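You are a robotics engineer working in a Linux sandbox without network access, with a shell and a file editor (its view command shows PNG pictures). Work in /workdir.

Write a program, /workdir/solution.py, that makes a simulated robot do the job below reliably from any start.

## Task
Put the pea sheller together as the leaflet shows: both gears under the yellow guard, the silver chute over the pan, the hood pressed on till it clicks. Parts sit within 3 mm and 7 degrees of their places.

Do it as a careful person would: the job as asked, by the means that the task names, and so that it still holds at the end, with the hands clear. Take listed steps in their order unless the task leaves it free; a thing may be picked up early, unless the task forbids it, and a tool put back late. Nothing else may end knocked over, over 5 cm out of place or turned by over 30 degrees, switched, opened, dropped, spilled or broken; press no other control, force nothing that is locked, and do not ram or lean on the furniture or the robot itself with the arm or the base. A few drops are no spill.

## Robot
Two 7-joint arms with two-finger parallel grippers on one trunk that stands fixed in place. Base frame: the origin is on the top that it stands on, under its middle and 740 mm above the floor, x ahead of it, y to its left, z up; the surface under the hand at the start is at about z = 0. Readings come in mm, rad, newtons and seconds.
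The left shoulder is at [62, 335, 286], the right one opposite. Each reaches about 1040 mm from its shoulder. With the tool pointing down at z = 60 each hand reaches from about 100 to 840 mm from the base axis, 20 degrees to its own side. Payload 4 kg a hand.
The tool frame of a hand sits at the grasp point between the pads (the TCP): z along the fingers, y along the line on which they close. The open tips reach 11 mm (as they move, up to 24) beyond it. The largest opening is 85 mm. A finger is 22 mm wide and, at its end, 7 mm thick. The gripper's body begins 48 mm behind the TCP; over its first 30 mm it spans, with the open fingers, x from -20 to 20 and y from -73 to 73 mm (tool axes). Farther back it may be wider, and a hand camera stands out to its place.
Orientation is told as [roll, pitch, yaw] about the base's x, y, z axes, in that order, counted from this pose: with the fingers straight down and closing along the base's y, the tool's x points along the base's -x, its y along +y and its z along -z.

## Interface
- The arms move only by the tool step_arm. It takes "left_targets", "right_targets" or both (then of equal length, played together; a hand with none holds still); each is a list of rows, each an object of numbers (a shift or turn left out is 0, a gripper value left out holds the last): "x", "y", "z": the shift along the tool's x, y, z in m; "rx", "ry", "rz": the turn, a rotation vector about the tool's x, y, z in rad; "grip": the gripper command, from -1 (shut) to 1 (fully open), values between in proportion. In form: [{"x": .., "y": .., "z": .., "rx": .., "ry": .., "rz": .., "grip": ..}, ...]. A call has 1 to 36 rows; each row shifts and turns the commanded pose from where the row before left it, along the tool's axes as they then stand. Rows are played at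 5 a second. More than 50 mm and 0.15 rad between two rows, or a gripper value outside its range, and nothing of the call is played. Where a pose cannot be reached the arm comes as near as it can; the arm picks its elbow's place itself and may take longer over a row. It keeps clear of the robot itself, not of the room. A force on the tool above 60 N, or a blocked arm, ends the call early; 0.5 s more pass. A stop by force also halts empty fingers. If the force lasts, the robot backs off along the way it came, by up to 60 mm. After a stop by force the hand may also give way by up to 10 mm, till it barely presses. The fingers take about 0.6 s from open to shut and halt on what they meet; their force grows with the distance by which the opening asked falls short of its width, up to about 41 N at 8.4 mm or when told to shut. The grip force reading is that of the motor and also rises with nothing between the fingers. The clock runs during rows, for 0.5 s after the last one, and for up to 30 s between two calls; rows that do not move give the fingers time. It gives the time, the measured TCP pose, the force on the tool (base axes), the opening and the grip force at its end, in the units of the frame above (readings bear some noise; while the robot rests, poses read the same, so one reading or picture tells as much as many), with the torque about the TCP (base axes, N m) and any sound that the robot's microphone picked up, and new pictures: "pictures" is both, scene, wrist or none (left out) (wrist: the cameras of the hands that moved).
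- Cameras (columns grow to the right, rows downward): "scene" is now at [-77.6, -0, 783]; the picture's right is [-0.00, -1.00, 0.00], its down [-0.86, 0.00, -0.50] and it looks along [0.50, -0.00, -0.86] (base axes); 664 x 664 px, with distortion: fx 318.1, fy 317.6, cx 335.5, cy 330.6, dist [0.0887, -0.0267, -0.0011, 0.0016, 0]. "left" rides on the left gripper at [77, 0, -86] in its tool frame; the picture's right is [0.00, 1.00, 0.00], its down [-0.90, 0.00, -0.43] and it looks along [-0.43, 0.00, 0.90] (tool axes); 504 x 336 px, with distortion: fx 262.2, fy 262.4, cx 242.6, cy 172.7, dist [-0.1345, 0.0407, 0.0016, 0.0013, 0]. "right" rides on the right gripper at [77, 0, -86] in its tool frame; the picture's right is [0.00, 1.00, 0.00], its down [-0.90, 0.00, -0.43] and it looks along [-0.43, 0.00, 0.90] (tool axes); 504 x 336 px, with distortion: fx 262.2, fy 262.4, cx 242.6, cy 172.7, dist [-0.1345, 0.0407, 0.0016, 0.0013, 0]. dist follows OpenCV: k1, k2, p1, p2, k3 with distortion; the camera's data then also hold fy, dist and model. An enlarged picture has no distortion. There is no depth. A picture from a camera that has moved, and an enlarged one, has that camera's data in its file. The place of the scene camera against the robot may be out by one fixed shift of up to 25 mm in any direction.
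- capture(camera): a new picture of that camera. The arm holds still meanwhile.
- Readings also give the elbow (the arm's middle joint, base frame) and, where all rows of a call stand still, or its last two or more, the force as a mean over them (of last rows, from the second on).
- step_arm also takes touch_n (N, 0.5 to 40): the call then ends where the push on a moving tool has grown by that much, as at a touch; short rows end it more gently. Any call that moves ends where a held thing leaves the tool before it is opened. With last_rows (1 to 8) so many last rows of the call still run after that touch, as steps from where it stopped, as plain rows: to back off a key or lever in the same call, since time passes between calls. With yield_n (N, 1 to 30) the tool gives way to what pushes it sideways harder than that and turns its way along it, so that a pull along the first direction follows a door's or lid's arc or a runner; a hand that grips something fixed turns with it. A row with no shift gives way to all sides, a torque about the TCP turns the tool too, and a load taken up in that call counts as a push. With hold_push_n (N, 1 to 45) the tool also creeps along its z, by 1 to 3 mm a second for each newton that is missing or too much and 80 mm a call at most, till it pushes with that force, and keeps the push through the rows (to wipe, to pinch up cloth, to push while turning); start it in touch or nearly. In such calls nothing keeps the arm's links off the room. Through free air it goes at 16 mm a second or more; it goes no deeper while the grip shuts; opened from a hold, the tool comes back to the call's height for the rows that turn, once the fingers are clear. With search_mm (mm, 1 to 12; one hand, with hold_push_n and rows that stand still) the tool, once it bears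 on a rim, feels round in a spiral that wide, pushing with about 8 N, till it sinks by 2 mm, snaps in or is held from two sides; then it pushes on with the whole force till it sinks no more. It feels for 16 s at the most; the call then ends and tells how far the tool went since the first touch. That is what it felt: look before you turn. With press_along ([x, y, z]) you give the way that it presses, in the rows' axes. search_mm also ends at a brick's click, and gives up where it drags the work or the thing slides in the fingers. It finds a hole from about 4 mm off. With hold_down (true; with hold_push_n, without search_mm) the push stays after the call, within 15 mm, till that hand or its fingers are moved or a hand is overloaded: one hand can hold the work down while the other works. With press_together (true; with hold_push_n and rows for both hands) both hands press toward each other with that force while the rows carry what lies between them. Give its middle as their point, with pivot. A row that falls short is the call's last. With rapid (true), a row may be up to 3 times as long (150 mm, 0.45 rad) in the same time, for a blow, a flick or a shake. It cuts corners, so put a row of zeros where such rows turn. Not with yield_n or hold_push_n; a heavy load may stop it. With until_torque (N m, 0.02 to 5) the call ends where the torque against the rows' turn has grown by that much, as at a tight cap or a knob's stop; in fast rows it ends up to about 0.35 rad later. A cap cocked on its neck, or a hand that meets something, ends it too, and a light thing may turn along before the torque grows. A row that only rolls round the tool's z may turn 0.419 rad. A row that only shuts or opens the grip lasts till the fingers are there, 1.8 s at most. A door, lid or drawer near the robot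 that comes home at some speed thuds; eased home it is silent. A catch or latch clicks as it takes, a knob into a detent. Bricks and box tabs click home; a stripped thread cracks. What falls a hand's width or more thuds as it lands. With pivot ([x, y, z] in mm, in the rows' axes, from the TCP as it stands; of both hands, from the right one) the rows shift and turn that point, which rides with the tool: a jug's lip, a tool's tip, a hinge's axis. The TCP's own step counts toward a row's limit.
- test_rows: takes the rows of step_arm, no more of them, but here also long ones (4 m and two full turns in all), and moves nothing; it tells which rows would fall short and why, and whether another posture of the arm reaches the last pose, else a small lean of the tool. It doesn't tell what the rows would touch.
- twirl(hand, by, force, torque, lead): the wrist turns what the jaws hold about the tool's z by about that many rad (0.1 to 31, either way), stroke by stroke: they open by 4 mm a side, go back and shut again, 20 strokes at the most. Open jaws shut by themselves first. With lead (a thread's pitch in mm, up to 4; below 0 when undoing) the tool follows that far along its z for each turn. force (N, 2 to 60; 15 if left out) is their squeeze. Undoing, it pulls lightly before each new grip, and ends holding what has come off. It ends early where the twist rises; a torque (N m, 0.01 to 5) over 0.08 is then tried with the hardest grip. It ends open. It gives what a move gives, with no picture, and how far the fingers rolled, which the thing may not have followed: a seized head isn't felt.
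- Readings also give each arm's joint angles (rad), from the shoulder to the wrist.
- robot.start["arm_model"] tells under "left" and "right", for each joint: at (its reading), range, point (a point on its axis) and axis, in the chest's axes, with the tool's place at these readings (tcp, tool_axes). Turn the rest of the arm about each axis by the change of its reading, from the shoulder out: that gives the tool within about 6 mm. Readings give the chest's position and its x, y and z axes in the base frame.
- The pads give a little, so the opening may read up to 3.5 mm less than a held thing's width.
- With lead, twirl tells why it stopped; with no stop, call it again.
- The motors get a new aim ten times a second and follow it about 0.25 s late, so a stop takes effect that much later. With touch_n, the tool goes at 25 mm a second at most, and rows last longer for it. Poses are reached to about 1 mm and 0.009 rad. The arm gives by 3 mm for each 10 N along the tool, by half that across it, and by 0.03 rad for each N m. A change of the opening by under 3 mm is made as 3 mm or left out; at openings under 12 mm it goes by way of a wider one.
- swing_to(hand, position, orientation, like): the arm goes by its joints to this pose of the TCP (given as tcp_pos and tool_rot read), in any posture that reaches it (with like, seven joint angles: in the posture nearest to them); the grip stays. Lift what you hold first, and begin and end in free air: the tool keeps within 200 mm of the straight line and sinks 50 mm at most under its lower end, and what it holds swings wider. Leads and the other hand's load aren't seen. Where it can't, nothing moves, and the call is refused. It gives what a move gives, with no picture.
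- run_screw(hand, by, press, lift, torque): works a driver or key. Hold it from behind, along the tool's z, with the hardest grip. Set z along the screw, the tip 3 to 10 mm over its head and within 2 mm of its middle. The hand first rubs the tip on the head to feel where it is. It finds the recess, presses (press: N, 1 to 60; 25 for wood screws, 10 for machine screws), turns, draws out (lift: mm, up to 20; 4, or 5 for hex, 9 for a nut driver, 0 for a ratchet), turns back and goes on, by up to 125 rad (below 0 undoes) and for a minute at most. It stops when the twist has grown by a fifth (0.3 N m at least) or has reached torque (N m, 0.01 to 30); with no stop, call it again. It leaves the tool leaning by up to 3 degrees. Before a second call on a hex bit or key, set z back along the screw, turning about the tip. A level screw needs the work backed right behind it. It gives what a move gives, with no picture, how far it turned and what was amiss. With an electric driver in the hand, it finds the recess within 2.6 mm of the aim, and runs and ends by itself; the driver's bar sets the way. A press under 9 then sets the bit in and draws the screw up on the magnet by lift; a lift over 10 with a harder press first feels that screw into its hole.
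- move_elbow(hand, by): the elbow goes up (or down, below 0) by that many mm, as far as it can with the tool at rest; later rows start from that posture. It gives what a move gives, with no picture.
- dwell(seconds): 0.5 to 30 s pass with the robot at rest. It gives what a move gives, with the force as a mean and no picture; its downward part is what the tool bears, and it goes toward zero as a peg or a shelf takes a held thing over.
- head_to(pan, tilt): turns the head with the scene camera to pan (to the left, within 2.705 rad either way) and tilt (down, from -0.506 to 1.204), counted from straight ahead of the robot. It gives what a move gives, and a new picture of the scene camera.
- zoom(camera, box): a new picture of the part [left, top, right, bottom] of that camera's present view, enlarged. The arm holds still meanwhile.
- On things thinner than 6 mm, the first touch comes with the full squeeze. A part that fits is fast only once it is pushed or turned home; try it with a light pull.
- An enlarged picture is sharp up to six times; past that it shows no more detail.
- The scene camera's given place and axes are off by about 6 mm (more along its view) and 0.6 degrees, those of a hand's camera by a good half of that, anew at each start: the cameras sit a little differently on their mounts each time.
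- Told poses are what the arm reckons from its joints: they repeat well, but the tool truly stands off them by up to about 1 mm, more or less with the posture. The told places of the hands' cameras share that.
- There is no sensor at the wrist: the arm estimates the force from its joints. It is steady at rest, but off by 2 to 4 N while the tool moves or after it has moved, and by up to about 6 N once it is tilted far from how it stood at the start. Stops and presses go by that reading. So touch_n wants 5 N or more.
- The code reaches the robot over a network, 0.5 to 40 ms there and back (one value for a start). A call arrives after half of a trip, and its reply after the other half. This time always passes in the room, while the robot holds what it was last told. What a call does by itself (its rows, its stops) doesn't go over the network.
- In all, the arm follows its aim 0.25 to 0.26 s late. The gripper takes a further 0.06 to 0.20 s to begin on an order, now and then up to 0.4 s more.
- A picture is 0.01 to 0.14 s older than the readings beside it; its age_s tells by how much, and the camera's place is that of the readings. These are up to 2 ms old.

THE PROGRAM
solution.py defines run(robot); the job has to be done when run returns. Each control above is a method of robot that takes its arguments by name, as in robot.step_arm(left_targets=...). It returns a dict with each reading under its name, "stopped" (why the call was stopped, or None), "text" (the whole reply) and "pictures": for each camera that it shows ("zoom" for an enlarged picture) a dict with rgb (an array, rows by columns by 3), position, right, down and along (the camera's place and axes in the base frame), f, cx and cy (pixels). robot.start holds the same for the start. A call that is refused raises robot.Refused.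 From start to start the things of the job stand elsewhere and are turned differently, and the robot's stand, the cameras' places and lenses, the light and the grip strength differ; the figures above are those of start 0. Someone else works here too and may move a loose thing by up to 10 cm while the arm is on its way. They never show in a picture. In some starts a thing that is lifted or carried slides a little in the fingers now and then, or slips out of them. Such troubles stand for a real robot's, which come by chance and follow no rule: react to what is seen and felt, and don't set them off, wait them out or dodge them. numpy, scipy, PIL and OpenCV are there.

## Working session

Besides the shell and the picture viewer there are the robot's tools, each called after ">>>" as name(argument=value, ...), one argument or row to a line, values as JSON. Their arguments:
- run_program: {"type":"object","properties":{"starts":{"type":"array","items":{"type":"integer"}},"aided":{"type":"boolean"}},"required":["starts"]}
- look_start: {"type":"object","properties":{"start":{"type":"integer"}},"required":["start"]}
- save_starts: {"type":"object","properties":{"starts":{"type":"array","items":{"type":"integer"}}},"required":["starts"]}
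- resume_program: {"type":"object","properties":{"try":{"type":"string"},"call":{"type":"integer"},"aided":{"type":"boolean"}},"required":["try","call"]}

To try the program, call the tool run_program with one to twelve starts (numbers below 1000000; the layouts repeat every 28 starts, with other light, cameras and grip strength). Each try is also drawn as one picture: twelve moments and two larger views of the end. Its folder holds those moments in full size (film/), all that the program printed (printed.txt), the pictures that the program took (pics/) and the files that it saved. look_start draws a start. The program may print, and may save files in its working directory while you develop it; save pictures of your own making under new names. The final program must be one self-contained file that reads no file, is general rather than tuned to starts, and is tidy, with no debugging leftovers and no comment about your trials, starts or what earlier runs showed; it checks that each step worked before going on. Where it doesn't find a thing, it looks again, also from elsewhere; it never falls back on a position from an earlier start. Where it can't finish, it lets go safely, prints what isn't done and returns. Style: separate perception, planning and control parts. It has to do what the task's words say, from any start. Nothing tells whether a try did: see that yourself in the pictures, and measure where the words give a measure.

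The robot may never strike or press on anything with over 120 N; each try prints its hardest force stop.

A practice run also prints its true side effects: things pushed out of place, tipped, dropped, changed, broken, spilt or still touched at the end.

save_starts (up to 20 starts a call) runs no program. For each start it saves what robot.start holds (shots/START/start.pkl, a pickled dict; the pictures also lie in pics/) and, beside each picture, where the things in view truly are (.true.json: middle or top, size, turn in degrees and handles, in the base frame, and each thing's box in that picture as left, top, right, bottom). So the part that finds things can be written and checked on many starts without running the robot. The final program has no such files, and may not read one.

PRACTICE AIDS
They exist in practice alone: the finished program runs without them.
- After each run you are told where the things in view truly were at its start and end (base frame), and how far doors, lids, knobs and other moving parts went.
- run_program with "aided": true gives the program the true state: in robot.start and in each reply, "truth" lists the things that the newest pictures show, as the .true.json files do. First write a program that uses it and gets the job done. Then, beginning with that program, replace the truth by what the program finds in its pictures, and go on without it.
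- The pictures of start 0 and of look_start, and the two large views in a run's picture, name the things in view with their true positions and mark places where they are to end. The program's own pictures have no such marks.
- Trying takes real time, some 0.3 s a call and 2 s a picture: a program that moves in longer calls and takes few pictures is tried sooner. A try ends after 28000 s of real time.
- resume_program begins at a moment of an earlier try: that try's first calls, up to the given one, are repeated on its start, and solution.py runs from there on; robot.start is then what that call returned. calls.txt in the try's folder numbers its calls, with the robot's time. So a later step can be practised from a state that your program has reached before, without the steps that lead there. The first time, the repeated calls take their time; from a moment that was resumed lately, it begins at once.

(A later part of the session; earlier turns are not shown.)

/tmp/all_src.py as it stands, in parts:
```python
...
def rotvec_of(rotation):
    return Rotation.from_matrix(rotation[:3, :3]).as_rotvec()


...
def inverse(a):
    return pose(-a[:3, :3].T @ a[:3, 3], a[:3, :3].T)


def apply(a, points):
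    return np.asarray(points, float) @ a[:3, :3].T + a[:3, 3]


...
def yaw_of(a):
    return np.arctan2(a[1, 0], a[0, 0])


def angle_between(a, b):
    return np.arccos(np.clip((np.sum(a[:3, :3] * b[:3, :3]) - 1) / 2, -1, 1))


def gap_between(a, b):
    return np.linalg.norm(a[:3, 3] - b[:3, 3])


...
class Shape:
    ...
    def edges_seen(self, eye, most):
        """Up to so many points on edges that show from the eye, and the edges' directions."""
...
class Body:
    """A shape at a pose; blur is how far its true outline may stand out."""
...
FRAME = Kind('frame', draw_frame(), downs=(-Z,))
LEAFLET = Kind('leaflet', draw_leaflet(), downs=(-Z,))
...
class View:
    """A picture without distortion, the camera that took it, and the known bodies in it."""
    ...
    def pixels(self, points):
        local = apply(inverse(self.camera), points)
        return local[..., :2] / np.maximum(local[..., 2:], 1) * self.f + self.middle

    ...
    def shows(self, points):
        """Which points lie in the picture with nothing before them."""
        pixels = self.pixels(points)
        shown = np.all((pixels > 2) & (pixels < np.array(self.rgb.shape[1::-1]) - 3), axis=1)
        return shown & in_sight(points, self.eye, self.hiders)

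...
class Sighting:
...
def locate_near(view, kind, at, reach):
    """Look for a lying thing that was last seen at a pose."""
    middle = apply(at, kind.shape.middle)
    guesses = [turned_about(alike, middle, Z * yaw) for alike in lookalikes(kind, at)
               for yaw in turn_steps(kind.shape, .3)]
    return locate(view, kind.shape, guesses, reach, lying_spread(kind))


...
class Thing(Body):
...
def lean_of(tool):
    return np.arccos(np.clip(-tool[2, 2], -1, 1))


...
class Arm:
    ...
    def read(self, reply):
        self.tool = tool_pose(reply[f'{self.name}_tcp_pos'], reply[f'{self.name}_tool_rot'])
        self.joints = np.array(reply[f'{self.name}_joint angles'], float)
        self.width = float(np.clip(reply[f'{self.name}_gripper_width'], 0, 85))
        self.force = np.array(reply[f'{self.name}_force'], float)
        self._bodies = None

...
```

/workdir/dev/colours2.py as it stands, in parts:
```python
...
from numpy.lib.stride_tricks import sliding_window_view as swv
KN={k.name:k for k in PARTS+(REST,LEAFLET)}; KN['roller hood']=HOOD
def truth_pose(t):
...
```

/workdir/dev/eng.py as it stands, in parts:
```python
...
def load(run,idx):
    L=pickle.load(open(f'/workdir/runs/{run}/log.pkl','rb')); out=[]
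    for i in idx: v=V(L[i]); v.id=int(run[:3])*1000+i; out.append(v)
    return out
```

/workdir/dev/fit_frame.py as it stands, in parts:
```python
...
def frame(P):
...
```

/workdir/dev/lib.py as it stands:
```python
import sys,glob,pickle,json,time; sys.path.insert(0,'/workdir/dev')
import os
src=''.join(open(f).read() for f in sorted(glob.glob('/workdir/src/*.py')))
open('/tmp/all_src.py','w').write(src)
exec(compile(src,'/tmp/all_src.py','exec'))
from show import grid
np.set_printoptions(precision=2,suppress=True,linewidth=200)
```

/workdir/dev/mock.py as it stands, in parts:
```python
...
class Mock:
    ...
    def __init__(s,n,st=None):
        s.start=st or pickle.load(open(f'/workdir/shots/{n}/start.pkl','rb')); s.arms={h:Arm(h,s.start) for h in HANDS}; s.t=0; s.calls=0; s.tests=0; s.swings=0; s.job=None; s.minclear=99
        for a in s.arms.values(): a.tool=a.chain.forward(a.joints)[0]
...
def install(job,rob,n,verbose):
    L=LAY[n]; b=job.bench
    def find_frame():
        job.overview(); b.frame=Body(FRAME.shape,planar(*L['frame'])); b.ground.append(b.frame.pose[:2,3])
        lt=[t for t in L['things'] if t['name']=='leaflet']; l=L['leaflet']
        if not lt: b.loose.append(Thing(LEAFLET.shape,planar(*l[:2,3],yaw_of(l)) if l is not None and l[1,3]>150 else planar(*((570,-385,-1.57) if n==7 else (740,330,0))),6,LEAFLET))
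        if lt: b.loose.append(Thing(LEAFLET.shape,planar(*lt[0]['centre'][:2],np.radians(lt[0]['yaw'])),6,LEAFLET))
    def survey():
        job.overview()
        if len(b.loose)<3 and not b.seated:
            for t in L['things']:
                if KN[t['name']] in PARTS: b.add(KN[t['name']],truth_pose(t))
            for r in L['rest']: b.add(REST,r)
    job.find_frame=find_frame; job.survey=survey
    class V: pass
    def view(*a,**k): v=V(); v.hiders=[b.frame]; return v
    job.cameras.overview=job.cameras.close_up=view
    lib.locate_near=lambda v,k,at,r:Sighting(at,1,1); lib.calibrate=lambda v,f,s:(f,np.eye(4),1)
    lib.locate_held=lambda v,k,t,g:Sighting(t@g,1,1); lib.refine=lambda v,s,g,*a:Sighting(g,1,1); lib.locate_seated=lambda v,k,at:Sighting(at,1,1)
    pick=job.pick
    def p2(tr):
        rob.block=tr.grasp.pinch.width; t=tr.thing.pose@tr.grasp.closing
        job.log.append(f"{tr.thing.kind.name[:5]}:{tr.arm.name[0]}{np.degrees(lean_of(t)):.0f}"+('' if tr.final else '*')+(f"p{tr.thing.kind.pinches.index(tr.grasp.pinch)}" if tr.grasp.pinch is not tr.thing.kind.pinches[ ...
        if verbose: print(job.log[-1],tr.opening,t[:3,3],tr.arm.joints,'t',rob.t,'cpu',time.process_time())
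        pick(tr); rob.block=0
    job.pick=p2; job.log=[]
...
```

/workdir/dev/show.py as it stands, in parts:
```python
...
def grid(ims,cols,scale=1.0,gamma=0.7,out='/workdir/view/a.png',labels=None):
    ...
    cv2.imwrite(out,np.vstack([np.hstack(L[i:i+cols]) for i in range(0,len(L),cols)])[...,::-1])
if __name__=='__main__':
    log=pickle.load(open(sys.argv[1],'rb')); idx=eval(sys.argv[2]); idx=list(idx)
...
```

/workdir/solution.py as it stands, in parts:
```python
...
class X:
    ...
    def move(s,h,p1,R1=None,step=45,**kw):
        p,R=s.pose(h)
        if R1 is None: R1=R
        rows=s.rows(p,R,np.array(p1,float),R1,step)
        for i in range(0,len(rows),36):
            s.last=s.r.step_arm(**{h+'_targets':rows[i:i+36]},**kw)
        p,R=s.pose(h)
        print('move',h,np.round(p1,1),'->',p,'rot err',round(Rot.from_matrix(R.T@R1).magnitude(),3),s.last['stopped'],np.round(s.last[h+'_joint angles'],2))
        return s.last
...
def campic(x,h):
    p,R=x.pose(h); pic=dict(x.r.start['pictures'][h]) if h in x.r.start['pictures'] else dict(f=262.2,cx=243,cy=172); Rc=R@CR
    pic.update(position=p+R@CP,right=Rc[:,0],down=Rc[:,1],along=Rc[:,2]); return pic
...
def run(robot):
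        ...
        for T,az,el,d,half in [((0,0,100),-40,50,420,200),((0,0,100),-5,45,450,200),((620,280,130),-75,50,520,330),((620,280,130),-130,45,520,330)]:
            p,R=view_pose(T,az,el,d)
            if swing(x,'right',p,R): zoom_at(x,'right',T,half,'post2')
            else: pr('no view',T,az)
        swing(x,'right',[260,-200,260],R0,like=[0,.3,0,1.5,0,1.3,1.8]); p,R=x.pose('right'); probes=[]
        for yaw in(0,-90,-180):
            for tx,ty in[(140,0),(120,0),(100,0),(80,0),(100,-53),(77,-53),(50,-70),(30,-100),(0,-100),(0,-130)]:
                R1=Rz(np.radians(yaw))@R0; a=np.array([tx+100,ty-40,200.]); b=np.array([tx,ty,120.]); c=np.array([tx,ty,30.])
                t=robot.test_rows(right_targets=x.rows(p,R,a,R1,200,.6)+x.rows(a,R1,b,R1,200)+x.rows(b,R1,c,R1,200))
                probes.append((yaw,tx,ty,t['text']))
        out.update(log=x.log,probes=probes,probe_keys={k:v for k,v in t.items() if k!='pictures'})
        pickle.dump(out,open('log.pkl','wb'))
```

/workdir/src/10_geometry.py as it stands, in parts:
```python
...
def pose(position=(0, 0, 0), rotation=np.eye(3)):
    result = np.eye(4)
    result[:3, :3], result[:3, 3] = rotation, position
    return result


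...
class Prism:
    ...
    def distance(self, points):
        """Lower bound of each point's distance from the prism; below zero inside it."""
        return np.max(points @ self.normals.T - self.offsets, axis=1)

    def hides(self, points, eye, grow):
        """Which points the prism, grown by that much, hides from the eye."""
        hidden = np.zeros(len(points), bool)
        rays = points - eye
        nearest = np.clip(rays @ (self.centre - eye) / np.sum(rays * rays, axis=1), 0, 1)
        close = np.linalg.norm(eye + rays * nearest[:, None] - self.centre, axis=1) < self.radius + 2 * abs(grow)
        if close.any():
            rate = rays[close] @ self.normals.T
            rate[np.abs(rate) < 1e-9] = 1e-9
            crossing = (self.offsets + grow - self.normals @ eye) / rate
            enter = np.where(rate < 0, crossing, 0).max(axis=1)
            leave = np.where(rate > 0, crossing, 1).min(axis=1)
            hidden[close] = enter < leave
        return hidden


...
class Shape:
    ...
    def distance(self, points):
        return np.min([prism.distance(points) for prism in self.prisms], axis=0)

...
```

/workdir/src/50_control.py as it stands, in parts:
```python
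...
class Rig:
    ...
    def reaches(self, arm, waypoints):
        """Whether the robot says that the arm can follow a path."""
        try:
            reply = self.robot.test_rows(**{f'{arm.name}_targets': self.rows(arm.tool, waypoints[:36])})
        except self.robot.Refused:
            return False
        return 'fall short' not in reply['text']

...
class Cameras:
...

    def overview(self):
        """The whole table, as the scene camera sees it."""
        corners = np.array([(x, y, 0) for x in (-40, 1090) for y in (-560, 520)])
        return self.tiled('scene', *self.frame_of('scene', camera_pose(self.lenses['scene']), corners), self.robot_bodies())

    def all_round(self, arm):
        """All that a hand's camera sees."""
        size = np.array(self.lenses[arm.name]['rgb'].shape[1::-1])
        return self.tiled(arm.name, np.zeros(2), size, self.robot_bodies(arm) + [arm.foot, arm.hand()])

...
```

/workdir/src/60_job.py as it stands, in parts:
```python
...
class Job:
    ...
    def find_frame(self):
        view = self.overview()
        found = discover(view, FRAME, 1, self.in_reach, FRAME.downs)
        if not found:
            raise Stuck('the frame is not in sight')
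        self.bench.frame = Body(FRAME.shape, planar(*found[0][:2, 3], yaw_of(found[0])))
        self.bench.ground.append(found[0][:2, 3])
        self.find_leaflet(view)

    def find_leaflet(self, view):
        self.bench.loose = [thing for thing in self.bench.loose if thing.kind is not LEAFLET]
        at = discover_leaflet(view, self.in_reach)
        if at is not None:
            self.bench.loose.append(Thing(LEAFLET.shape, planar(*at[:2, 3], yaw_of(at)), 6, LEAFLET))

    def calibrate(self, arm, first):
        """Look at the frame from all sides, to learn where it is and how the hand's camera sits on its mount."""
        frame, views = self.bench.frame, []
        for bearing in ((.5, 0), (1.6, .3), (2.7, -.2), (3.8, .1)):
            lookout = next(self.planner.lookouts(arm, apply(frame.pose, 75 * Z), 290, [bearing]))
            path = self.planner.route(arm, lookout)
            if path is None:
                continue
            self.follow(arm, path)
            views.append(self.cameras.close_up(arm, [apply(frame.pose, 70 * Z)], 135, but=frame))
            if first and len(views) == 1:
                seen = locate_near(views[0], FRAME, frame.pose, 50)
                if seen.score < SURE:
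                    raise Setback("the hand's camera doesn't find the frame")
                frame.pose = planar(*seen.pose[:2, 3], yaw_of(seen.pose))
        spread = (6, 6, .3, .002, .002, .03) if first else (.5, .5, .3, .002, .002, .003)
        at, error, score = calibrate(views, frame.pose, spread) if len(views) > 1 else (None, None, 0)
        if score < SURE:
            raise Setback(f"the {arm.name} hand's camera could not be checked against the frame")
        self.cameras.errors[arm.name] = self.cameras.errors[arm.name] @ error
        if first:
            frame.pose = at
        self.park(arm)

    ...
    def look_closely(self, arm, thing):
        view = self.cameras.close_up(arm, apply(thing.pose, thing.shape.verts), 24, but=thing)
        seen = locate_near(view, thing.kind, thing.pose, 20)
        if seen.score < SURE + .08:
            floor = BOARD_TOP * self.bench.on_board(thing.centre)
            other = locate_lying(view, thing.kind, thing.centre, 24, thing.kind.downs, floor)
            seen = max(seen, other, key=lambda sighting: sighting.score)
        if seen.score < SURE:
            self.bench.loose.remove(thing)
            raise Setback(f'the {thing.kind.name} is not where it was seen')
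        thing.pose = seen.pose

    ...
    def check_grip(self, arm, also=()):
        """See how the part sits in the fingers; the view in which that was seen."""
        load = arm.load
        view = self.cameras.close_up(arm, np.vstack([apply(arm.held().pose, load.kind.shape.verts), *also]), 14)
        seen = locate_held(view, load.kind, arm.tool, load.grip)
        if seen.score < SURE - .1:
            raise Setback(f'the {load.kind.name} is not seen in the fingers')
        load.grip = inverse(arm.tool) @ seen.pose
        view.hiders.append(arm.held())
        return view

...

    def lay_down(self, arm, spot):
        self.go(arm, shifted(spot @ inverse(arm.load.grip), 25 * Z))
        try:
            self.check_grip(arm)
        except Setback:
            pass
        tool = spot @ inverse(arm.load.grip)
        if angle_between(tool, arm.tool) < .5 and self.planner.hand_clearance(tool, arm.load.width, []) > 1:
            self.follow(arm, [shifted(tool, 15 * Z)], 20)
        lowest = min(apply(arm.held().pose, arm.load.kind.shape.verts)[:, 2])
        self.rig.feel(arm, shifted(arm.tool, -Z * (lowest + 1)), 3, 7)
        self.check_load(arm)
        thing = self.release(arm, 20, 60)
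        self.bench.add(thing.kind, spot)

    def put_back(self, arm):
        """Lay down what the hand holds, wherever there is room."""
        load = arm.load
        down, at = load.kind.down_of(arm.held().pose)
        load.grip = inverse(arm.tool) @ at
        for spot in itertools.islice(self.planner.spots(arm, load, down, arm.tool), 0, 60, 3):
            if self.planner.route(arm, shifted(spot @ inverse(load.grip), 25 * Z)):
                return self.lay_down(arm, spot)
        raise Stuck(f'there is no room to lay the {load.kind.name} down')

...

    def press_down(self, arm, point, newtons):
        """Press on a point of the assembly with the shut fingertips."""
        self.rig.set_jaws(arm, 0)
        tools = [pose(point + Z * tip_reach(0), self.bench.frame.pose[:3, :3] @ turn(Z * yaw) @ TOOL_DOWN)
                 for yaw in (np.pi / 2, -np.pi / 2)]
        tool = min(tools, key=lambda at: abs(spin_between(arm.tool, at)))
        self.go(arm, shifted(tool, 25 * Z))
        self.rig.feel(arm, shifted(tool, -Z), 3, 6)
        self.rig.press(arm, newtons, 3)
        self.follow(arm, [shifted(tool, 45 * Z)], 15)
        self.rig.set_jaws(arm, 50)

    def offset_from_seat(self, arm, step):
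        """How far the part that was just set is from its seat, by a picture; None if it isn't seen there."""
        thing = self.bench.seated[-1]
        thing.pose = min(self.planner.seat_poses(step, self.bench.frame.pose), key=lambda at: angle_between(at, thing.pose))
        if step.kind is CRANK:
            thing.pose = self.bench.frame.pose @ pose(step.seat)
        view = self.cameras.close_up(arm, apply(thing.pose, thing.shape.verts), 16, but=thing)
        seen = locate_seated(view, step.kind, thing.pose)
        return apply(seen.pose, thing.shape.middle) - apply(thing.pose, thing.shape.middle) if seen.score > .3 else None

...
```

View /workdir/view/a.png

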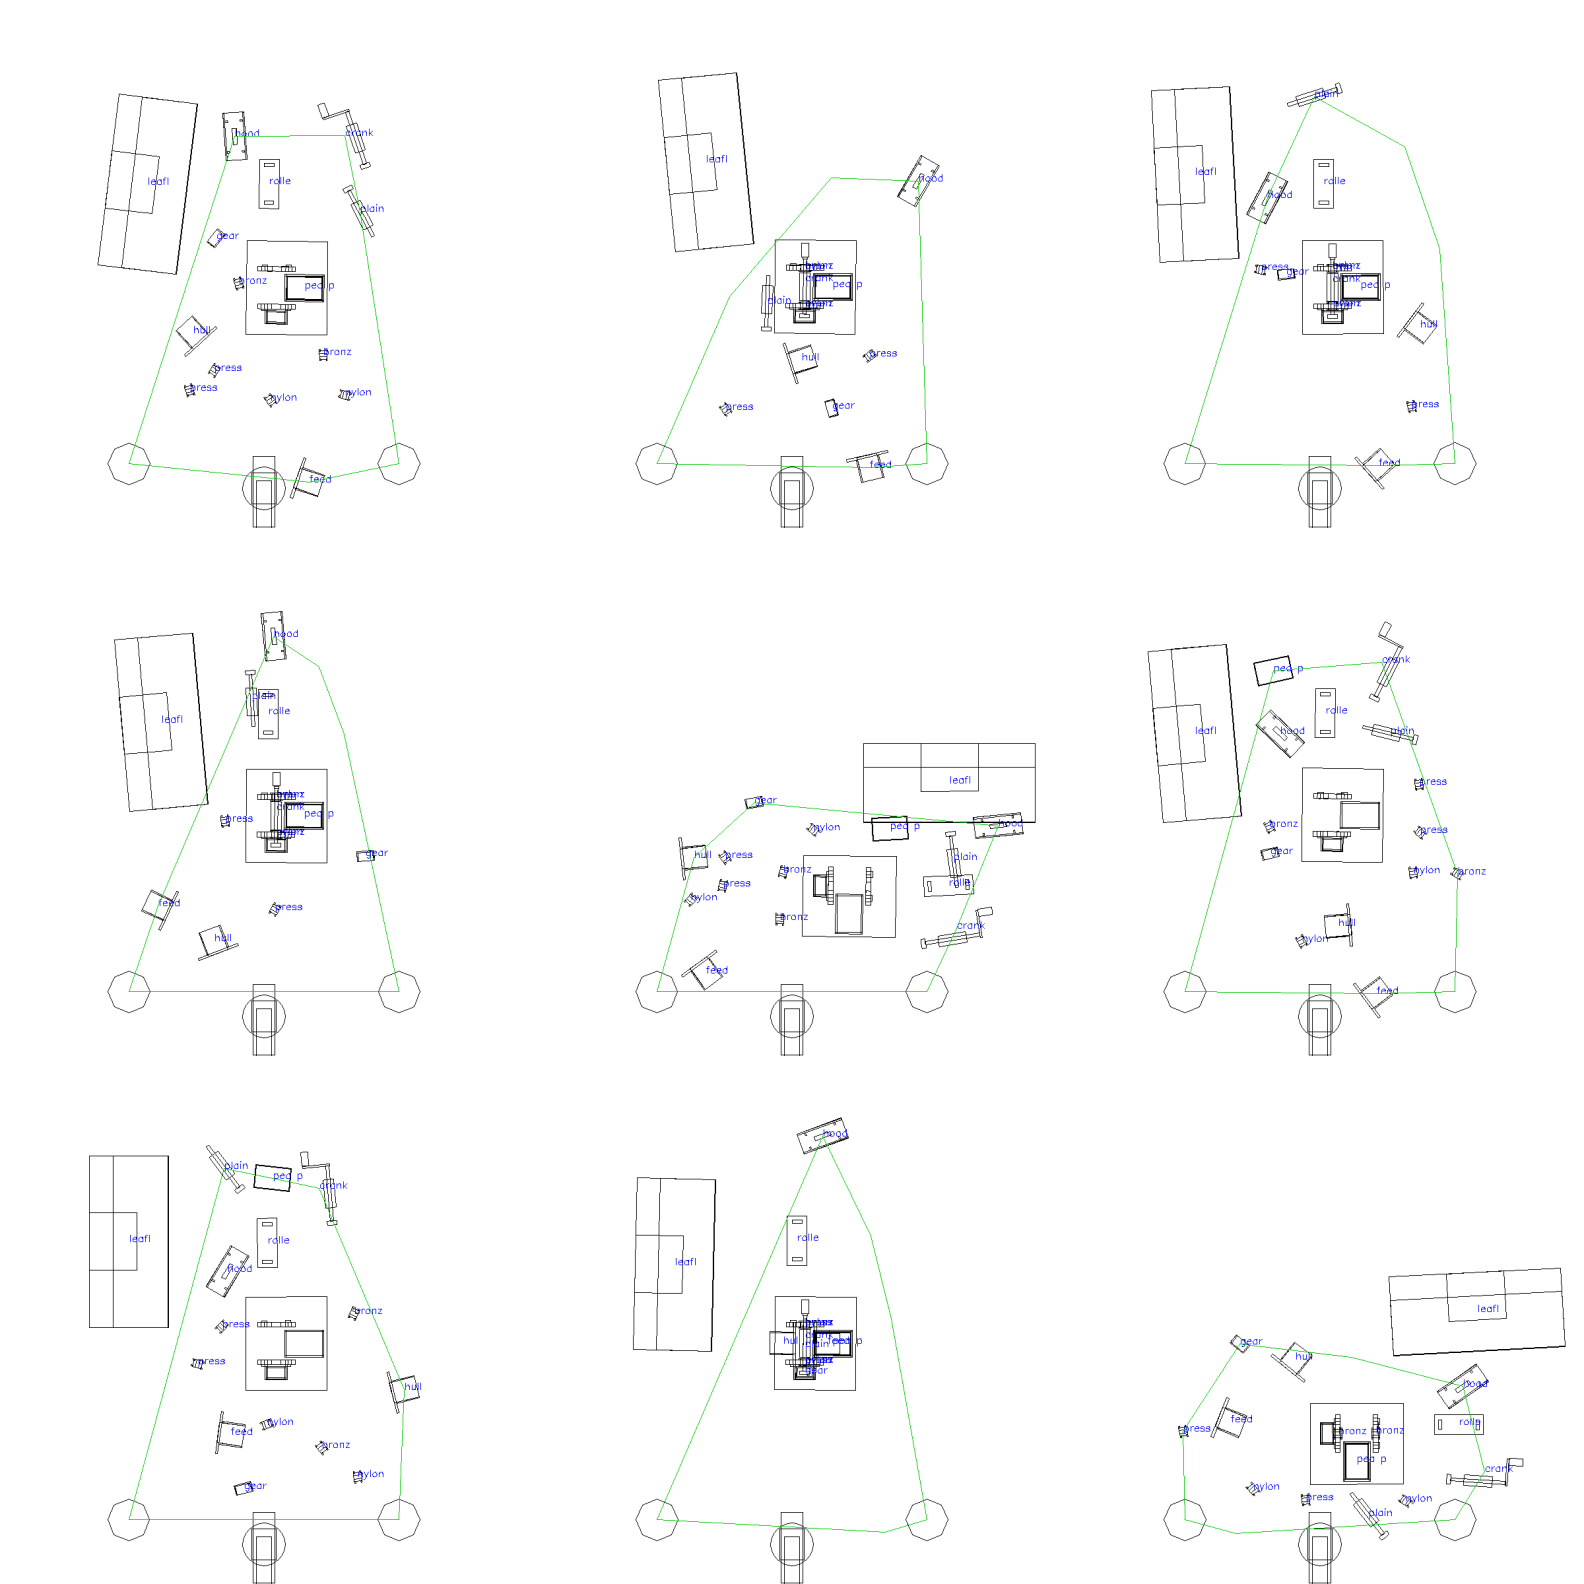

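```bash
cd /workdir/dev && cat > debug.py <<'E'


# ======================= development wrapper (not part of the final program) =======================
import pickle, time, os, traceback, builtins
np.set_printoptions(precision=2, suppress=True, linewidth=220)
_KINDS = {k.name: k for k in PARTS + (REST, LEAFLET, FRAME)}
class _P(pickle.Pickler):
    def persistent_id(self, o):
        if isinstance(o, Kind): return ('kind', o.name)
        if isinstance(o, Shape):
            for k in _KINDS.values():
                if k.shape is o: return ('shape', k.name)
            if o is HEAD_POST: return ('post', 0)
            return _MADE.get(id(o))
class _U(pickle.Unpickler):
    def find_class(self, m, n): return globals()[n] if n in ('View', 'Body', 'Thing', 'Sighting', 'Load') else super().find_class(m, n)
    def persistent_load(self, p):
        return {'kind': lambda n: _KINDS[n], 'shape': lambda n: _KINDS[n].shape, 'post': lambda n: HEAD_POST, 'hand': draw_hand, 'limb': draw_limb}[p[0]](p[1])
_MADE = {}
def _track(tag, f):
    def g(n):
        s = f(n); _MADE[id(s)] = (tag, n); return s
    return g
draw_hand, draw_limb = _track('hand', draw_hand), _track('limb', draw_limb)
def _plain(o):
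    if isinstance(o, View): return ('View', o.rgb, o.f, o.middle, o.camera, [_plain(h) for h in o.hiders], o.light)
    if isinstance(o, Body): return ('Body', o.shape, o.pose, o.blur, getattr(o, 'kind', None))
    if isinstance(o, Sighting): return ('Sighting', o.pose, o.score, o.shown)
    if isinstance(o, (list, tuple)): return ('List', [_plain(x) for x in o])
    return None if callable(o) else o
def _back(o):
    if not isinstance(o, tuple): return o
    if o[0] == 'View': return View(*o[1:5], [_back(h) for h in o[5]], o[6])
    if o[0] == 'Body': return Thing(*o[1:])
    if o[0] == 'Sighting': return Sighting(*o[1:])
    return [_back(x) for x in o[1]]
def _load(path):
    with open(path, 'rb') as f:
        while True:
            try: yield _back(_U(f).load())
            except (EOFError, pickle.UnpicklingError): return
class _Spy:
    def __init__(s, robot):
        s.r, s.start, s.Refused, s.n, s.t, s.truth = robot, robot.start, robot.Refused, 0, 0, {}
        s.log, s.cases, s.calls = open('log.txt', 'w'), open('cases.pkl', 'wb'), open('calls.pkl', 'wb')
        pickle.dump(robot.start, open('start.pkl', 'wb'))
    def say(s, *a): builtins.print(f'{s.t:6.1f} #{s.n:<3d}', *a, file=s.log, flush=True)
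    def case(s, *a): _P(s.cases).dump(_plain(a)); s.cases.flush()
    def __getattr__(s, name):
        def call(**kw):
            try: r = getattr(s.r, name)(**kw)
            except s.Refused as e:
                s.n += 1; s.say('   REFUSED', name, str(e)[:200]); raise
            s.n += 1; s.t = r.get('t', s.t)
            if r.get('pictures') and 'truth' in r: s.truth = r['truth']
            pickle.dump((s.n, name, kw, {k: v for k, v in r.items() if k != 'pictures'}), s.calls); s.calls.flush()
            if name == 'test_rows' and 'fall short' in r['text']: s.say('   test:', r['text'][:150])
            if r.get('stopped'): s.say('   STOP', r['stopped'], [(k, r[k]) for k in r if k.endswith('_force') and 'grip' not in k and k[:4] in str(kw)[:8]])
            extra = {k: v for k, v in r.items() if not k.startswith(('left', 'right', 'chest', 'head')) and k not in ('t', 'text', 'stopped', 'truth', 'pictures')}
            if extra: s.say('   EXTRA', str(extra)[:260])
            return r
        return call
    def near(s, kind, at):
        name = 'roller hood' if kind is HOOD else kind.name; c = apply(at, kind.shape.centre)
        T = [t for t in s.truth if t['name'] == name]
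        if not T: return ''
        t = min(T, key=lambda t: np.linalg.norm(t['centre'] - c))
        return f"err {c - t['centre']} yaw {(np.degrees(yaw_of(at)) - t['yaw'] + 90) % 180 - 90:.1f} tilt {np.degrees(np.arccos(np.clip(at[2, 2], -1, 1))):.1f}/{t['tilt']}"
_run = run
def run(robot):
    spy = _Spy(robot); G = globals(); depth = [0]
    G['print'] = lambda *a: (spy.say('PRINT', *a), builtins.print(f'{spy.t:.0f}', *a))
    def see(name, show):
        f = G[name]
        def g(*a):
            depth[0] += 1
            try: r = f(*a)
            finally: depth[0] -= 1
            if not depth[0] and show(a, r) is not None: spy.case(name, spy.n, a, r, {'t': spy.truth}); spy.say('  ', name, show(a, r))
            return r
        G[name] = g
    std = lambda a, r: f'{a[1].name} {r.score:.2f} shown {r.shown:.2f} at {apply(r.pose, a[1].shape.centre)} {spy.near(a[1], r.pose)}'
    see('locate_near', lambda a, r: std(a, r) + f' moved {gap_between(a[2], r.pose):.1f}')
    see('locate_lying', std); see('locate_seated', std)
    see('locate_held', lambda a, r: std(a, r) + f' slid {a[2][:3, :3].T @ (r.pose - a[2] @ a[3])[:3, 3]} {np.degrees(rotvec_of(inverse(a[2]) @ r.pose @ inverse(a[3])))}')
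    see('refine', lambda a, r: f'frame {r.score:.2f} {(r.pose - a[2])[:3, 3]} {np.degrees(rotvec_of(inverse(a[2]) @ r.pose))}' if a[1] is FRAME.shape else None)
    see('calibrate', lambda a, r: f'{len(a[0])} views {r[2]:.2f} frame {r[0][:3, 3]} {np.degrees(rotvec_of(r[0]))} cam {r[1][:3, 3]} {np.degrees(rotvec_of(r[1]))}')
    see('discover_leaflet', lambda a, r: 'None' if r is None else f'{r[:3, 3]} {yaw_of(r):.2f} {spy.near(LEAFLET, r)}')
    d = G['discover']
    def discover(*a):
        depth[0] += 1
        try: r = d(*a)
        finally: depth[0] -= 1
        spy.say('   discover', a[1].name, f'{len(r)}/{a[2]}', *[f'{apply(x, a[1].shape.centre).round()} {spy.near(a[1], x)};' for x in r]); return r
    G['discover'] = discover
    def note(cls, name, before=None, after=None):
        f = getattr(cls, name, None)
        def g(self, *a, **k):
            if before: spy.say(name, before(self, *a, **k))
            r = f(self, *a, **k)
            if after: spy.say('  ', name, after(self, r, *a, **k))
            return r
        if f: setattr(cls, name, g)
    def checkpoint(j, step):
        i = STEPS.index(step); b = j.bench
        with open(f'state{i}.pkl', 'wb') as f: _P(f).dump(_plain((spy.n, b.frame, b.loose, b.seated, np.array(b.ground), j.cameras.errors)))
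        return f'==== {i} {step.kind.name}'
    note(Job, 'fit', checkpoint)
    note(Job, 'pick', lambda j, t: f'{t.arm.name} {t.thing.kind.name} final={t.final} pinch {t.thing.kind.pinches.index(t.grasp.pinch)} lean {np.degrees(lean_of(t.thing.pose @ t.grasp.closing)):.0f} skew {angle_between(t.grasp.held, t.grasp.closing):.1f} open {t.opening:.0f}',
         lambda j, r, t: f'width {t.arm.width:.1f}/{t.grasp.pinch.width} q {t.arm.joints}')
    note(Rig, 'feel', None, lambda j, r, arm, goal, *a: f'{r} off {(arm.tool - goal)[:3, 3]} F {arm.force}')
    note(Rig, 'press', None, lambda j, r, arm, *a: f'{a} at {arm.tool[:3, 3]} F {arm.force}')
    note(Rig, 'settle', lambda j, arm: f'{arm.name} {arm.joints}', lambda j, r, arm: f'{arm.joints}')
    def travelled(j, r, arm, w, *a):
        return f'{arm.name} {r} to {w[-1][:3, 3]} off {(arm.tool - w[-1])[:3, 3]} {np.degrees(angle_between(arm.tool, w[-1])):.1f} w {arm.width:.1f}'
    note(Rig, 'travel', None, travelled)
    for n in ('survey', 'search', 'lay_down', 'put_back', 'line_up', 'press_down', 'recover', 'release'): note(Job, n, lambda *a, **k: '')
    note(Cameras, 'overview', None, lambda j, r: spy.case('overview', spy.n, [r], None, {'t': spy.truth}))
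    note(Cameras, 'all_round', None, lambda j, r, arm: spy.case('all_round', spy.n, [r], None, {'t': spy.truth}))
    if RESUME:
        folder, index = RESUME; now = robot.start; spy.start = pickle.load(open(f'/workdir/runs/{folder}/start.pkl', 'rb'))
        def prepare(j):
            spy.n, frame, j.bench.loose, j.bench.seated, ground, j.cameras.errors = next(_load(f'/workdir/runs/{folder}/state{index}.pkl'))
            j.bench.frame, j.bench.ground = Body(frame.shape, frame.pose), list(ground)
            j.rig.call('step_arm', left_targets=[{'x': 0.}])
        Job.prepare = prepare; fit = Job.fit
        Job.fit = lambda j, step: fit(j, step) if STEPS.index(step) >= index else None
    if LAST is not None:
        fit2 = Job.fit; Job.fit = lambda j, step: fit2(j, step) if STEPS.index(step) <= LAST else None
    try: _run(spy)
    except Exception:
        spy.say(traceback.format_exc()); builtins.print(traceback.format_exc()[-400:])
    spy.say('END cpu', round(time.process_time()))
E
cat > build.sh <<'E'
# build.sh [debug [RESUME [LAST]]]
cd /workdir; cat src/*.py > solution.py
if [ -n "$1" ]; then printf "\nRESUME = ${2:-None}\nLAST = ${3:-None}\n" >> solution.py; cat dev/debug.py >> solution.py; fi
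python -c "import ast;ast.parse(open('/workdir/solution.py').read())" && wc -l solution.py
E
sh build.sh debug
```

```text
2023 solution.py
```

>>> run_program(
  starts=[1,2,13,25],
  aided=true,
)

```text
start 1: the program ran to its end; ended at 21 s after 14 calls; force stops 0; side effects: none; picture: runs/009_start1/film.png
truly, at the start (base frame, mm): pea pan middle [307.0, 151.0, 17.0], turned -75.0 degrees; bronze bearing middle [342.0, -256.0, 7.0], turned -114.0 degrees; bronze bearing middle [132.0, -28.0, 7.0], turned -97.0 degrees; nylon bearing middle [228.0, -53.0, 13.0], turned -55.0 degrees; nylon bearing middle [525.0, -154.0, 13.0], turned 42.0 degrees; pressure block middle [139.0, -80.0, 10.0], turned -132.0 degrees; pressure block middle [284.0, -212.0, 10.0], turned -53.0 degrees; crank roller middle [675.0, -226.0, 11.0], turned 9.0 degrees; plain roller middle [543.0, -40.0, 13.0], turned -113.0 degrees; feed chute middle [62.0, -175.0, 23.0], turned -11.0 degrees; hull chute middle [28.0, 128.0, 18.0], turned 117.0 degrees; gear guard middle [196.0, 30.0, 38.0], turned 116.0 degrees; roller hood middle [851.0, -21.0, 16.0], turned 87.0 degrees; leaflet middle [621.0, 311.0, 133.0], turned 4.0 degrees
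truly, at the end (base frame, mm): pea pan middle [307.0, 151.0, 17.0], turned -75.0 degrees; bronze bearing middle [342.0, -256.0, 7.0], turned -114.0 degrees; bronze bearing middle [132.0, -28.0, 7.0], turned -97.0 degrees; nylon bearing middle [228.0, -53.0, 13.0], turned -55.0 degrees; nylon bearing middle [525.0, -154.0, 13.0], turned 42.0 degrees; pressure block middle [139.0, -80.0, 10.0], turned -132.0 degrees; pressure block middle [284.0, -212.0, 10.0], turned -53.0 degrees; crank roller middle [675.0, -226.0, 11.0], turned 9.0 degrees; plain roller middle [543.0, -40.0, 13.0], turned -113.0 degrees; feed chute middle [62.0, -175.0, 23.0], turned -11.0 degrees; hull chute middle [28.0, 128.0, 18.0], turned 117.0 degrees; gear guard middle [196.0, 30.0, 38.0], turned 116.0 degrees; roller hood middle [851.0, -21.0, 16.0], turned 87.0 degrees
17 Not finished: the hand's camera doesn't find the frame.

start 2: the program ran to its end; ended at 19 s after 14 calls; force stops 0; side effects: none; picture: runs/009_start2/film.png
truly, at the start (base frame, mm): pea pan middle [666.0, 82.0, 17.0], turned -43.0 degrees; bronze bearing middle [350.0, -207.0, 7.0], turned 143.0 degrees; bronze bearing middle [236.0, 149.0, 7.0], turned -89.0 degrees; nylon bearing middle [443.0, -194.0, 13.0], turned -50.0 degrees; nylon bearing middle [323.0, -278.0, 13.0], turned -57.0 degrees; pressure block middle [571.0, 128.0, 10.0], turned 40.0 degrees; pressure block middle [461.0, 135.0, 10.0], turned 82.0 degrees; crank roller middle [791.0, -118.0, 11.0], turned 0.0 degrees; plain roller middle [741.0, -213.0, 13.0], turned 173.0 degrees; feed chute middle [151.0, -24.0, 23.0], turned -97.0 degrees; hull chute middle [355.0, 154.0, 18.0], turned -106.0 degrees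; gear guard middle [24.0, 102.0, 38.0], turned -172.0 degrees; roller hood middle [832.0, 9.0, 16.0], turned -57.0 degrees; leaflet middle [712.0, 303.0, 133.0], turned 5.0 degrees
truly, at the end (base frame, mm): pea pan middle [666.0, 82.0, 17.0], turned -43.0 degrees; bronze bearing middle [350.0, -207.0, 7.0], turned 143.0 degrees; bronze bearing middle [236.0, 149.0, 7.0], turned -89.0 degrees; nylon bearing middle [443.0, -194.0, 13.0], turned -50.0 degrees; nylon bearing middle [323.0, -278.0, 13.0], turned -57.0 degrees; pressure block middle [571.0, 128.0, 10.0], turned 40.0 degrees; pressure block middle [461.0, 135.0, 10.0], turned 82.0 degrees; crank roller middle [791.0, -118.0, 11.0], turned 0.0 degrees; plain roller middle [741.0, -213.0, 13.0], turned 173.0 degrees; feed chute middle [151.0, -24.0, 23.0], turned -97.0 degrees; hull chute middle [355.0, 154.0, 18.0], turned -106.0 degrees; gear guard middle [24.0, 102.0, 38.0], turned -172.0 degrees; roller hood middle [832.0, 9.0, 16.0], turned -57.0 degrees
16 Not finished: the hand's camera doesn't find the frame.

start 13: the program ran to its end; ended at 22 s after 14 calls; force stops 0; side effects: none; picture: runs/009_start13/film.png
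truly, at the start (base frame, mm): pea pan middle [488.0, -283.0, 17.0], turned -7.0 degrees; bronze bearing middle [48.0, -98.0, 7.0], turned -29.0 degrees; bronze bearing middle [536.0, -193.0, 7.0], turned -155.0 degrees; nylon bearing middle [284.0, -197.0, 13.0], turned 60.0 degrees; nylon bearing middle [157.0, 111.0, 13.0], turned 63.0 degrees; pressure block middle [191.0, 50.0, 10.0], turned 41.0 degrees; pressure block middle [396.0, 76.0, 10.0], turned -70.0 degrees; crank roller middle [778.0, -226.0, 11.0], turned 24.0 degrees; plain roller middle [720.0, 89.0, 13.0], turned -153.0 degrees; feed chute middle [182.0, -276.0, 23.0], turned -1.0 degrees; hull chute middle [444.0, 155.0, 18.0], turned -12.0 degrees; gear guard middle [373.0, -240.0, 38.0], turned -34.0 degrees; roller hood middle [863.0, 22.0, 16.0], turned 139.0 degrees; roller rest middle [690.0, -10.0, 14.0], turned 0.0 degrees; leaflet middle [781.0, 275.0, 133.0], turned 3.0 degrees
truly, at the end (base frame, mm): pea pan middle [488.0, -283.0, 17.0], turned -7.0 degrees; bronze bearing middle [48.0, -98.0, 7.0], turned -29.0 degrees; bronze bearing middle [536.0, -193.0, 7.0], turned -155.0 degrees; nylon bearing middle [284.0, -197.0, 13.0], turned 60.0 degrees; nylon bearing middle [157.0, 111.0, 13.0], turned 63.0 degrees; pressure block middle [191.0, 50.0, 10.0], turned 41.0 degrees; pressure block middle [396.0, 76.0, 10.0], turned -70.0 degrees; crank roller middle [778.0, -226.0, 11.0], turned 24.0 degrees; plain roller middle [720.0, 89.0, 13.0], turned -153.0 degrees; feed chute middle [182.0, -276.0, 23.0], turned -1.0 degrees; hull chute middle [444.0, 155.0, 18.0], turned -12.0 degrees; gear guard middle [373.0, -240.0, 38.0], turned -34.0 degrees; roller hood middle [863.0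, 22.0, 16.0], turned 139.0 degrees
18 Not finished: the hand's camera doesn't find the frame.

start 25: the program ran to its end; ended at 20 s after 14 calls; force stops 0; side effects: none; picture: runs/009_start25/film.png
truly, at the start (base frame, mm): pea pan middle [557.0, 88.0, 17.0], turned 0.0 degrees; bronze bearing middle [356.0, 92.0, 7.0], turned -65.0 degrees; bronze bearing middle [354.0, 211.0, 7.0], turned 60.0 degrees; nylon bearing middle [401.0, -238.0, 13.0], turned -75.0 degrees; nylon bearing middle [233.0, 124.0, 13.0], turned 45.0 degrees; pressure block middle [467.0, -230.0, 10.0], turned -111.0 degrees; pressure block middle [219.0, -151.0, 10.0], turned 117.0 degrees; crank roller middle [767.0, -179.0, 11.0], turned 18.0 degrees; plain roller middle [546.0, -119.0, 17.0], turned 128.0 degrees; feed chute middle [54.0, -131.0, 23.0], turned -101.0 degrees; hull chute middle [187.0, -36.0, 18.0], turned -16.0 degrees; gear guard middle [325.0, -179.0, 38.0], turned 53.0 degrees; roller hood middle [830.0, -23.0, 16.0], turned 146.0 degrees; roller rest middle [590.0, -22.0, 14.0], turned 18.0 degrees
truly, at the end (base frame, mm): pea pan middle [557.0, 88.0, 17.0], turned 0.0 degrees; bronze bearing middle [356.0, 92.0, 7.0], turned -65.0 degrees; bronze bearing middle [354.0, 211.0, 7.0], turned 60.0 degrees; nylon bearing middle [401.0, -238.0, 13.0], turned -75.0 degrees; nylon bearing middle [233.0, 124.0, 13.0], turned 45.0 degrees; pressure block middle [467.0, -230.0, 10.0], turned -111.0 degrees; pressure block middle [219.0, -151.0, 10.0], turned 117.0 degrees; crank roller middle [767.0, -179.0, 11.0], turned 18.0 degrees; plain roller middle [546.0, -119.0, 17.0], turned 128.0 degrees; feed chute middle [54.0, -131.0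, 23.0], turned -101.0 degrees; hull chute middle [187.0, -36.0, 18.0], turned -16.0 degrees; gear guard middle [325.0, -179.0, 38.0], turned 53.0 degrees; roller hood middle [830.0, -23.0, 16.0], turned 146.0 degrees
16 Not finished: the hand's camera doesn't find the frame.
```

```bash
cd /workdir/dev && cat > cases.py <<'E'
import lib
from lib import *
lib.RESUME=lib.LAST=None
exec(open('/workdir/dev/debug.py').read().split('class _Spy')[0],lib.__dict__)
_load=lib._load
def cases(run,name=None): return [c for c in _load(f'/workdir/runs/{run}/cases.pkl') if name is None or c[0] in name]
def draw(v,items,s=1,hiders=False,size=None):
    if size: s=size/v.rgb.shape[1]
    im=cv2.resize((255*(v.rgb/255.)**.75).astype(np.uint8),None,fx=s,fy=s,interpolation=cv2.INTER_CUBIC if s>=1 else cv2.INTER_AREA)
    if hiders: items=[(b.shape,b.pose,'',(0,255,255)) for b in v.hiders]+list(items)
    for sh,T,lab,*col in items:
        if T is None: continue
        p,_=sh.edges_seen(apply(inverse(T),v.eye),900); p=apply(T,p); p=p[apply(inverse(v.camera),p)[:,2]>5]
        if not col and len(p): p=p[v.shows(p)]
        for u in (v.pixels(p)+.5)*s-.5:
            if np.abs(u).max()<9000: cv2.circle(im,(int(u[0]*16),int(u[1]*16)),8,col[0] if col else (255,0,255),-1,cv2.LINE_AA,4)
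        if lab: cv2.putText(im,lab,(4,16),0,.5,(255,255,0),1,cv2.LINE_AA)
    return im
def show(c,run='',**k):
    name,n,a,r,t=c; lab=f'{run[4:]} #{n} {name[-6:]} '
    if name in('overview','all_round'): return [draw(a[0],[],**k)]
    if name=='discover_leaflet': return [draw(a[0],[(LEAFLET.shape,r,lab)],**k)]
    if name=='calibrate': return [draw(View(v.rgb,v.f,v.middle,v.camera@r[1],v.hiders),[(FRAME.shape,r[0],lab)],**k) for v in a[0]]
    return [draw(a[0],[(getattr(a[1],'shape',a[1]),r.pose,lab+f'{r.score:.2f}')],**k)]
if __name__=='__main__':
    ims=[]
    for spec in sys.argv[2:]:
        run,_,cond=spec.partition(':'); run=os.path.basename(glob.glob(f'/workdir/runs/{run}')[-1])
        for c in cases(run):
            name,n=c[:2]; kind=getattr(c[2][1],'name','') if len(c[2])>1 else ''; score=getattr(c[3],'score',1)
            if not cond or eval(cond): ims+=show(c,run,**eval(f'dict({sys.argv[1]})'))
    grid(ims,min(len(ims),max(1,1560//ims[0].shape[1])),1,gamma=1)
E
cat show.py; cat ../runs/009_start1/log.txt; python cases.py size=504 '009_start1' 009_start25
```

```text
import sys,pickle,numpy as np,cv2
def grid(ims,cols,scale=1.0,gamma=0.7,out='/workdir/view/a.png',labels=None):
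    h=max(i.shape[0] for i in ims); w=max(i.shape[1] for i in ims); L=[]
    for k,i in enumerate(ims):
        c=np.zeros((h,w,3),np.uint8); c[:i.shape[0],:i.shape[1]]=(255*(i/255.)**gamma).astype(np.uint8)
        if scale!=1: c=cv2.resize(c,None,fx=scale,fy=scale,interpolation=cv2.INTER_CUBIC if scale>1 else cv2.INTER_AREA)
        if labels: cv2.putText(c,str(labels[k]),(4,16),0,.5,(255,255,0),1)
        L.append(c)
    while len(L)%cols: L.append(L[0]*0)
    cv2.imwrite(out,np.vstack([np.hstack(L[i:i+cols]) for i in range(0,len(L),cols)])[...,::-1])
if __name__=='__main__':
    log=pickle.load(open(sys.argv[1],'rb')); idx=eval(sys.argv[2]); idx=list(idx)
    grid([log[i]['rgb'] for i in idx],int(sys.argv[3]),float(sys.argv[4]),labels=[f"{i} {log[i].get('tag')}" for i in idx])
   0.0 #1      EXTRA {'every row is in reach': ''}
   3.2 #2      travel left True to [481.59 286.4  521.95] off [-0.19  0.2   0.35] 0.1 w 85.0
   3.2 #3      EXTRA {'every row is in reach': ''}
   6.3 #4      travel right True to [ 481.81 -286.19  522.06] off [-0.01 -0.41 -0.06] 0.2 w 85.0
   6.3 #4   settle right [-0.71  0.23 -1.14  1.07  0.29  1.68  1.36]
   9.9 #5      settle [ 0.08  0.1  -0.02  1.1   0.    1.65  1.57]
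   9.9 #6      EXTRA {'3.09 times; it has an f, cx and cy of its own': ''}
   9.9 #7      EXTRA {'3.09 times; it has an f, cx and cy of its own': ''}
   9.9 #8      EXTRA {'3.15 times; it has an f, cx and cy of its own': ''}
   9.9 #9      EXTRA {'3.09 times; it has an f, cx and cy of its own': ''}
   9.9 #9      overview None
   9.9 #9      discover frame 1/1 [399. -67.  73.] ;
   9.9 #9      discover_leaflet [625.11 298.77   2.42] 0.07 
   9.9 #10     EXTRA {'every row is in reach': ''}
  16.7 #11     travel left True to [353.75 -26.98 250.76] off [ 0.35 -0.12 -0.46] 0.3 w 85.0
  16.7 #12     EXTRA {'1.49 times; it has an f, cx and cy of its own': ''}
  16.7 #12     locate_near frame 0.00 shown 0.00 at [399.09 -67.62  73.35]  moved 7.5
  16.7 #12  PRINT Not finished: the hand's camera doesn't find the frame.
  16.7 #13     EXTRA {'every row is in reach': ''}
  20.5 #14     travel left True to [481.59 286.4  521.95] off [ 0.01  1.1  -0.45] 0.4 w 85.0
  20.5 #14  END cpu 4
```

View /workdir/view/a.png

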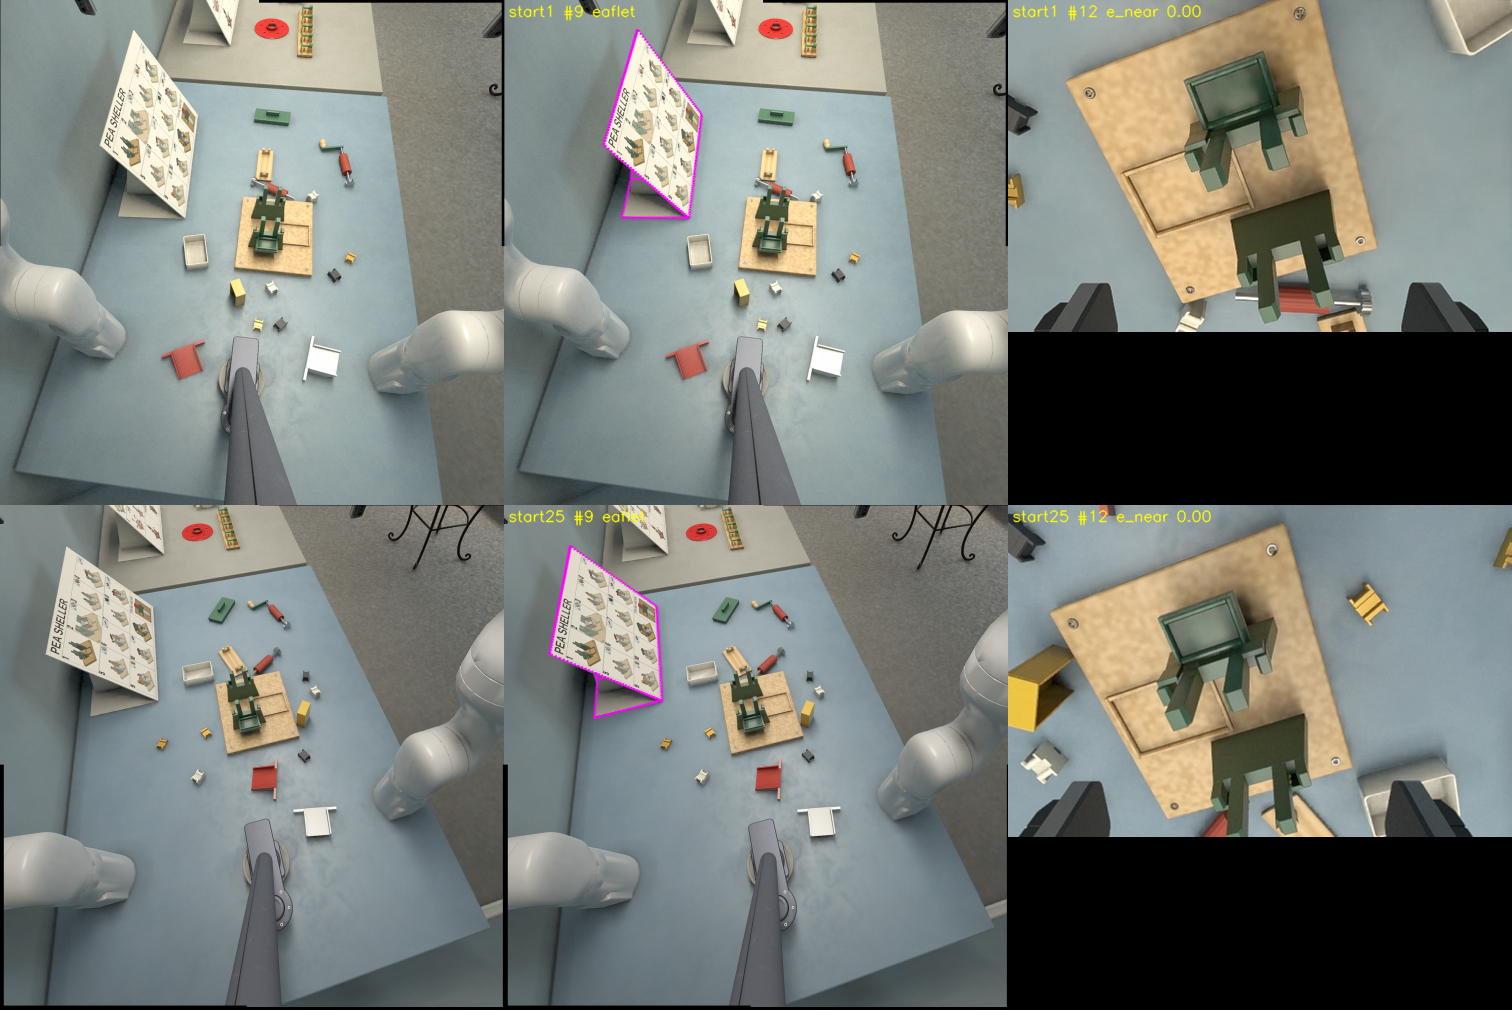

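```bash
cd /workdir/dev && python - <<'E'
p='../src/10_geometry.py'; s=open(p).read()
s=s.replace("""        if close.any():
            rate =""","""        if close.any() and self.distance(eye[None]) > grow:
            rate =""")
s=s.replace('"""Which points the prism, grown by that much, hides from the eye."""','"""Which points the prism, grown by that much, hides from the eye; none if it is the eye\'s own housing."""')
open(p,'w').write(s)
p='debug.py'; s=open(p).read()
s=s.replace("            if r.get('pictures') and 'truth' in r: s.truth = r['truth']\n","            if name not in ('zoom', 'test_rows'): s.truth = []\n            if r.get('pictures') and 'truth' in r: s.truth = s.truth + [t for t in r['truth'] if t['centre'] not in [u['centre'] for u in s.truth]]\n")
s=s.replace("robot.Refused, 0, 0, {}","robot.Refused, 0, 0, []")
s=s.replace("not k.startswith(('left', 'right', 'chest', 'head'))","not k.startswith(('left', 'right', 'chest', 'head', 'every row')) and 'of its own' not in k")
open(p,'w').write(s)
E
cat > t1.py <<'E'
from cases import *
ims=[]
for run in ('009_start1','009_start2','009_start13','009_start25'):
    for c in cases(run,['locate_near']):
        t0=time.time(); c[3]=r=lib.locate_near(*c[2]); print(r.score,r.shown,r.pose[:3,3],time.time()-t0); ims+=show(c,run,hiders=True,size=760)
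grid(ims,2,1,gamma=1)
E
python t1.py
```

```text
0.5823084136088316 0.9924812030075187 [392.   -28.89   6.54] 0.49312901496887207
0.3913083979563627 1.0 [442.06 -29.87  -4.2 ] 0.47529149055480957
0.38219894611959176 0.9922630560928434 [439.83 -31.89   4.41] 0.23059368133544922
0.5626411280293264 0.9924242424242424 [388.79 -30.5    2.97] 0.1891615390777588
```

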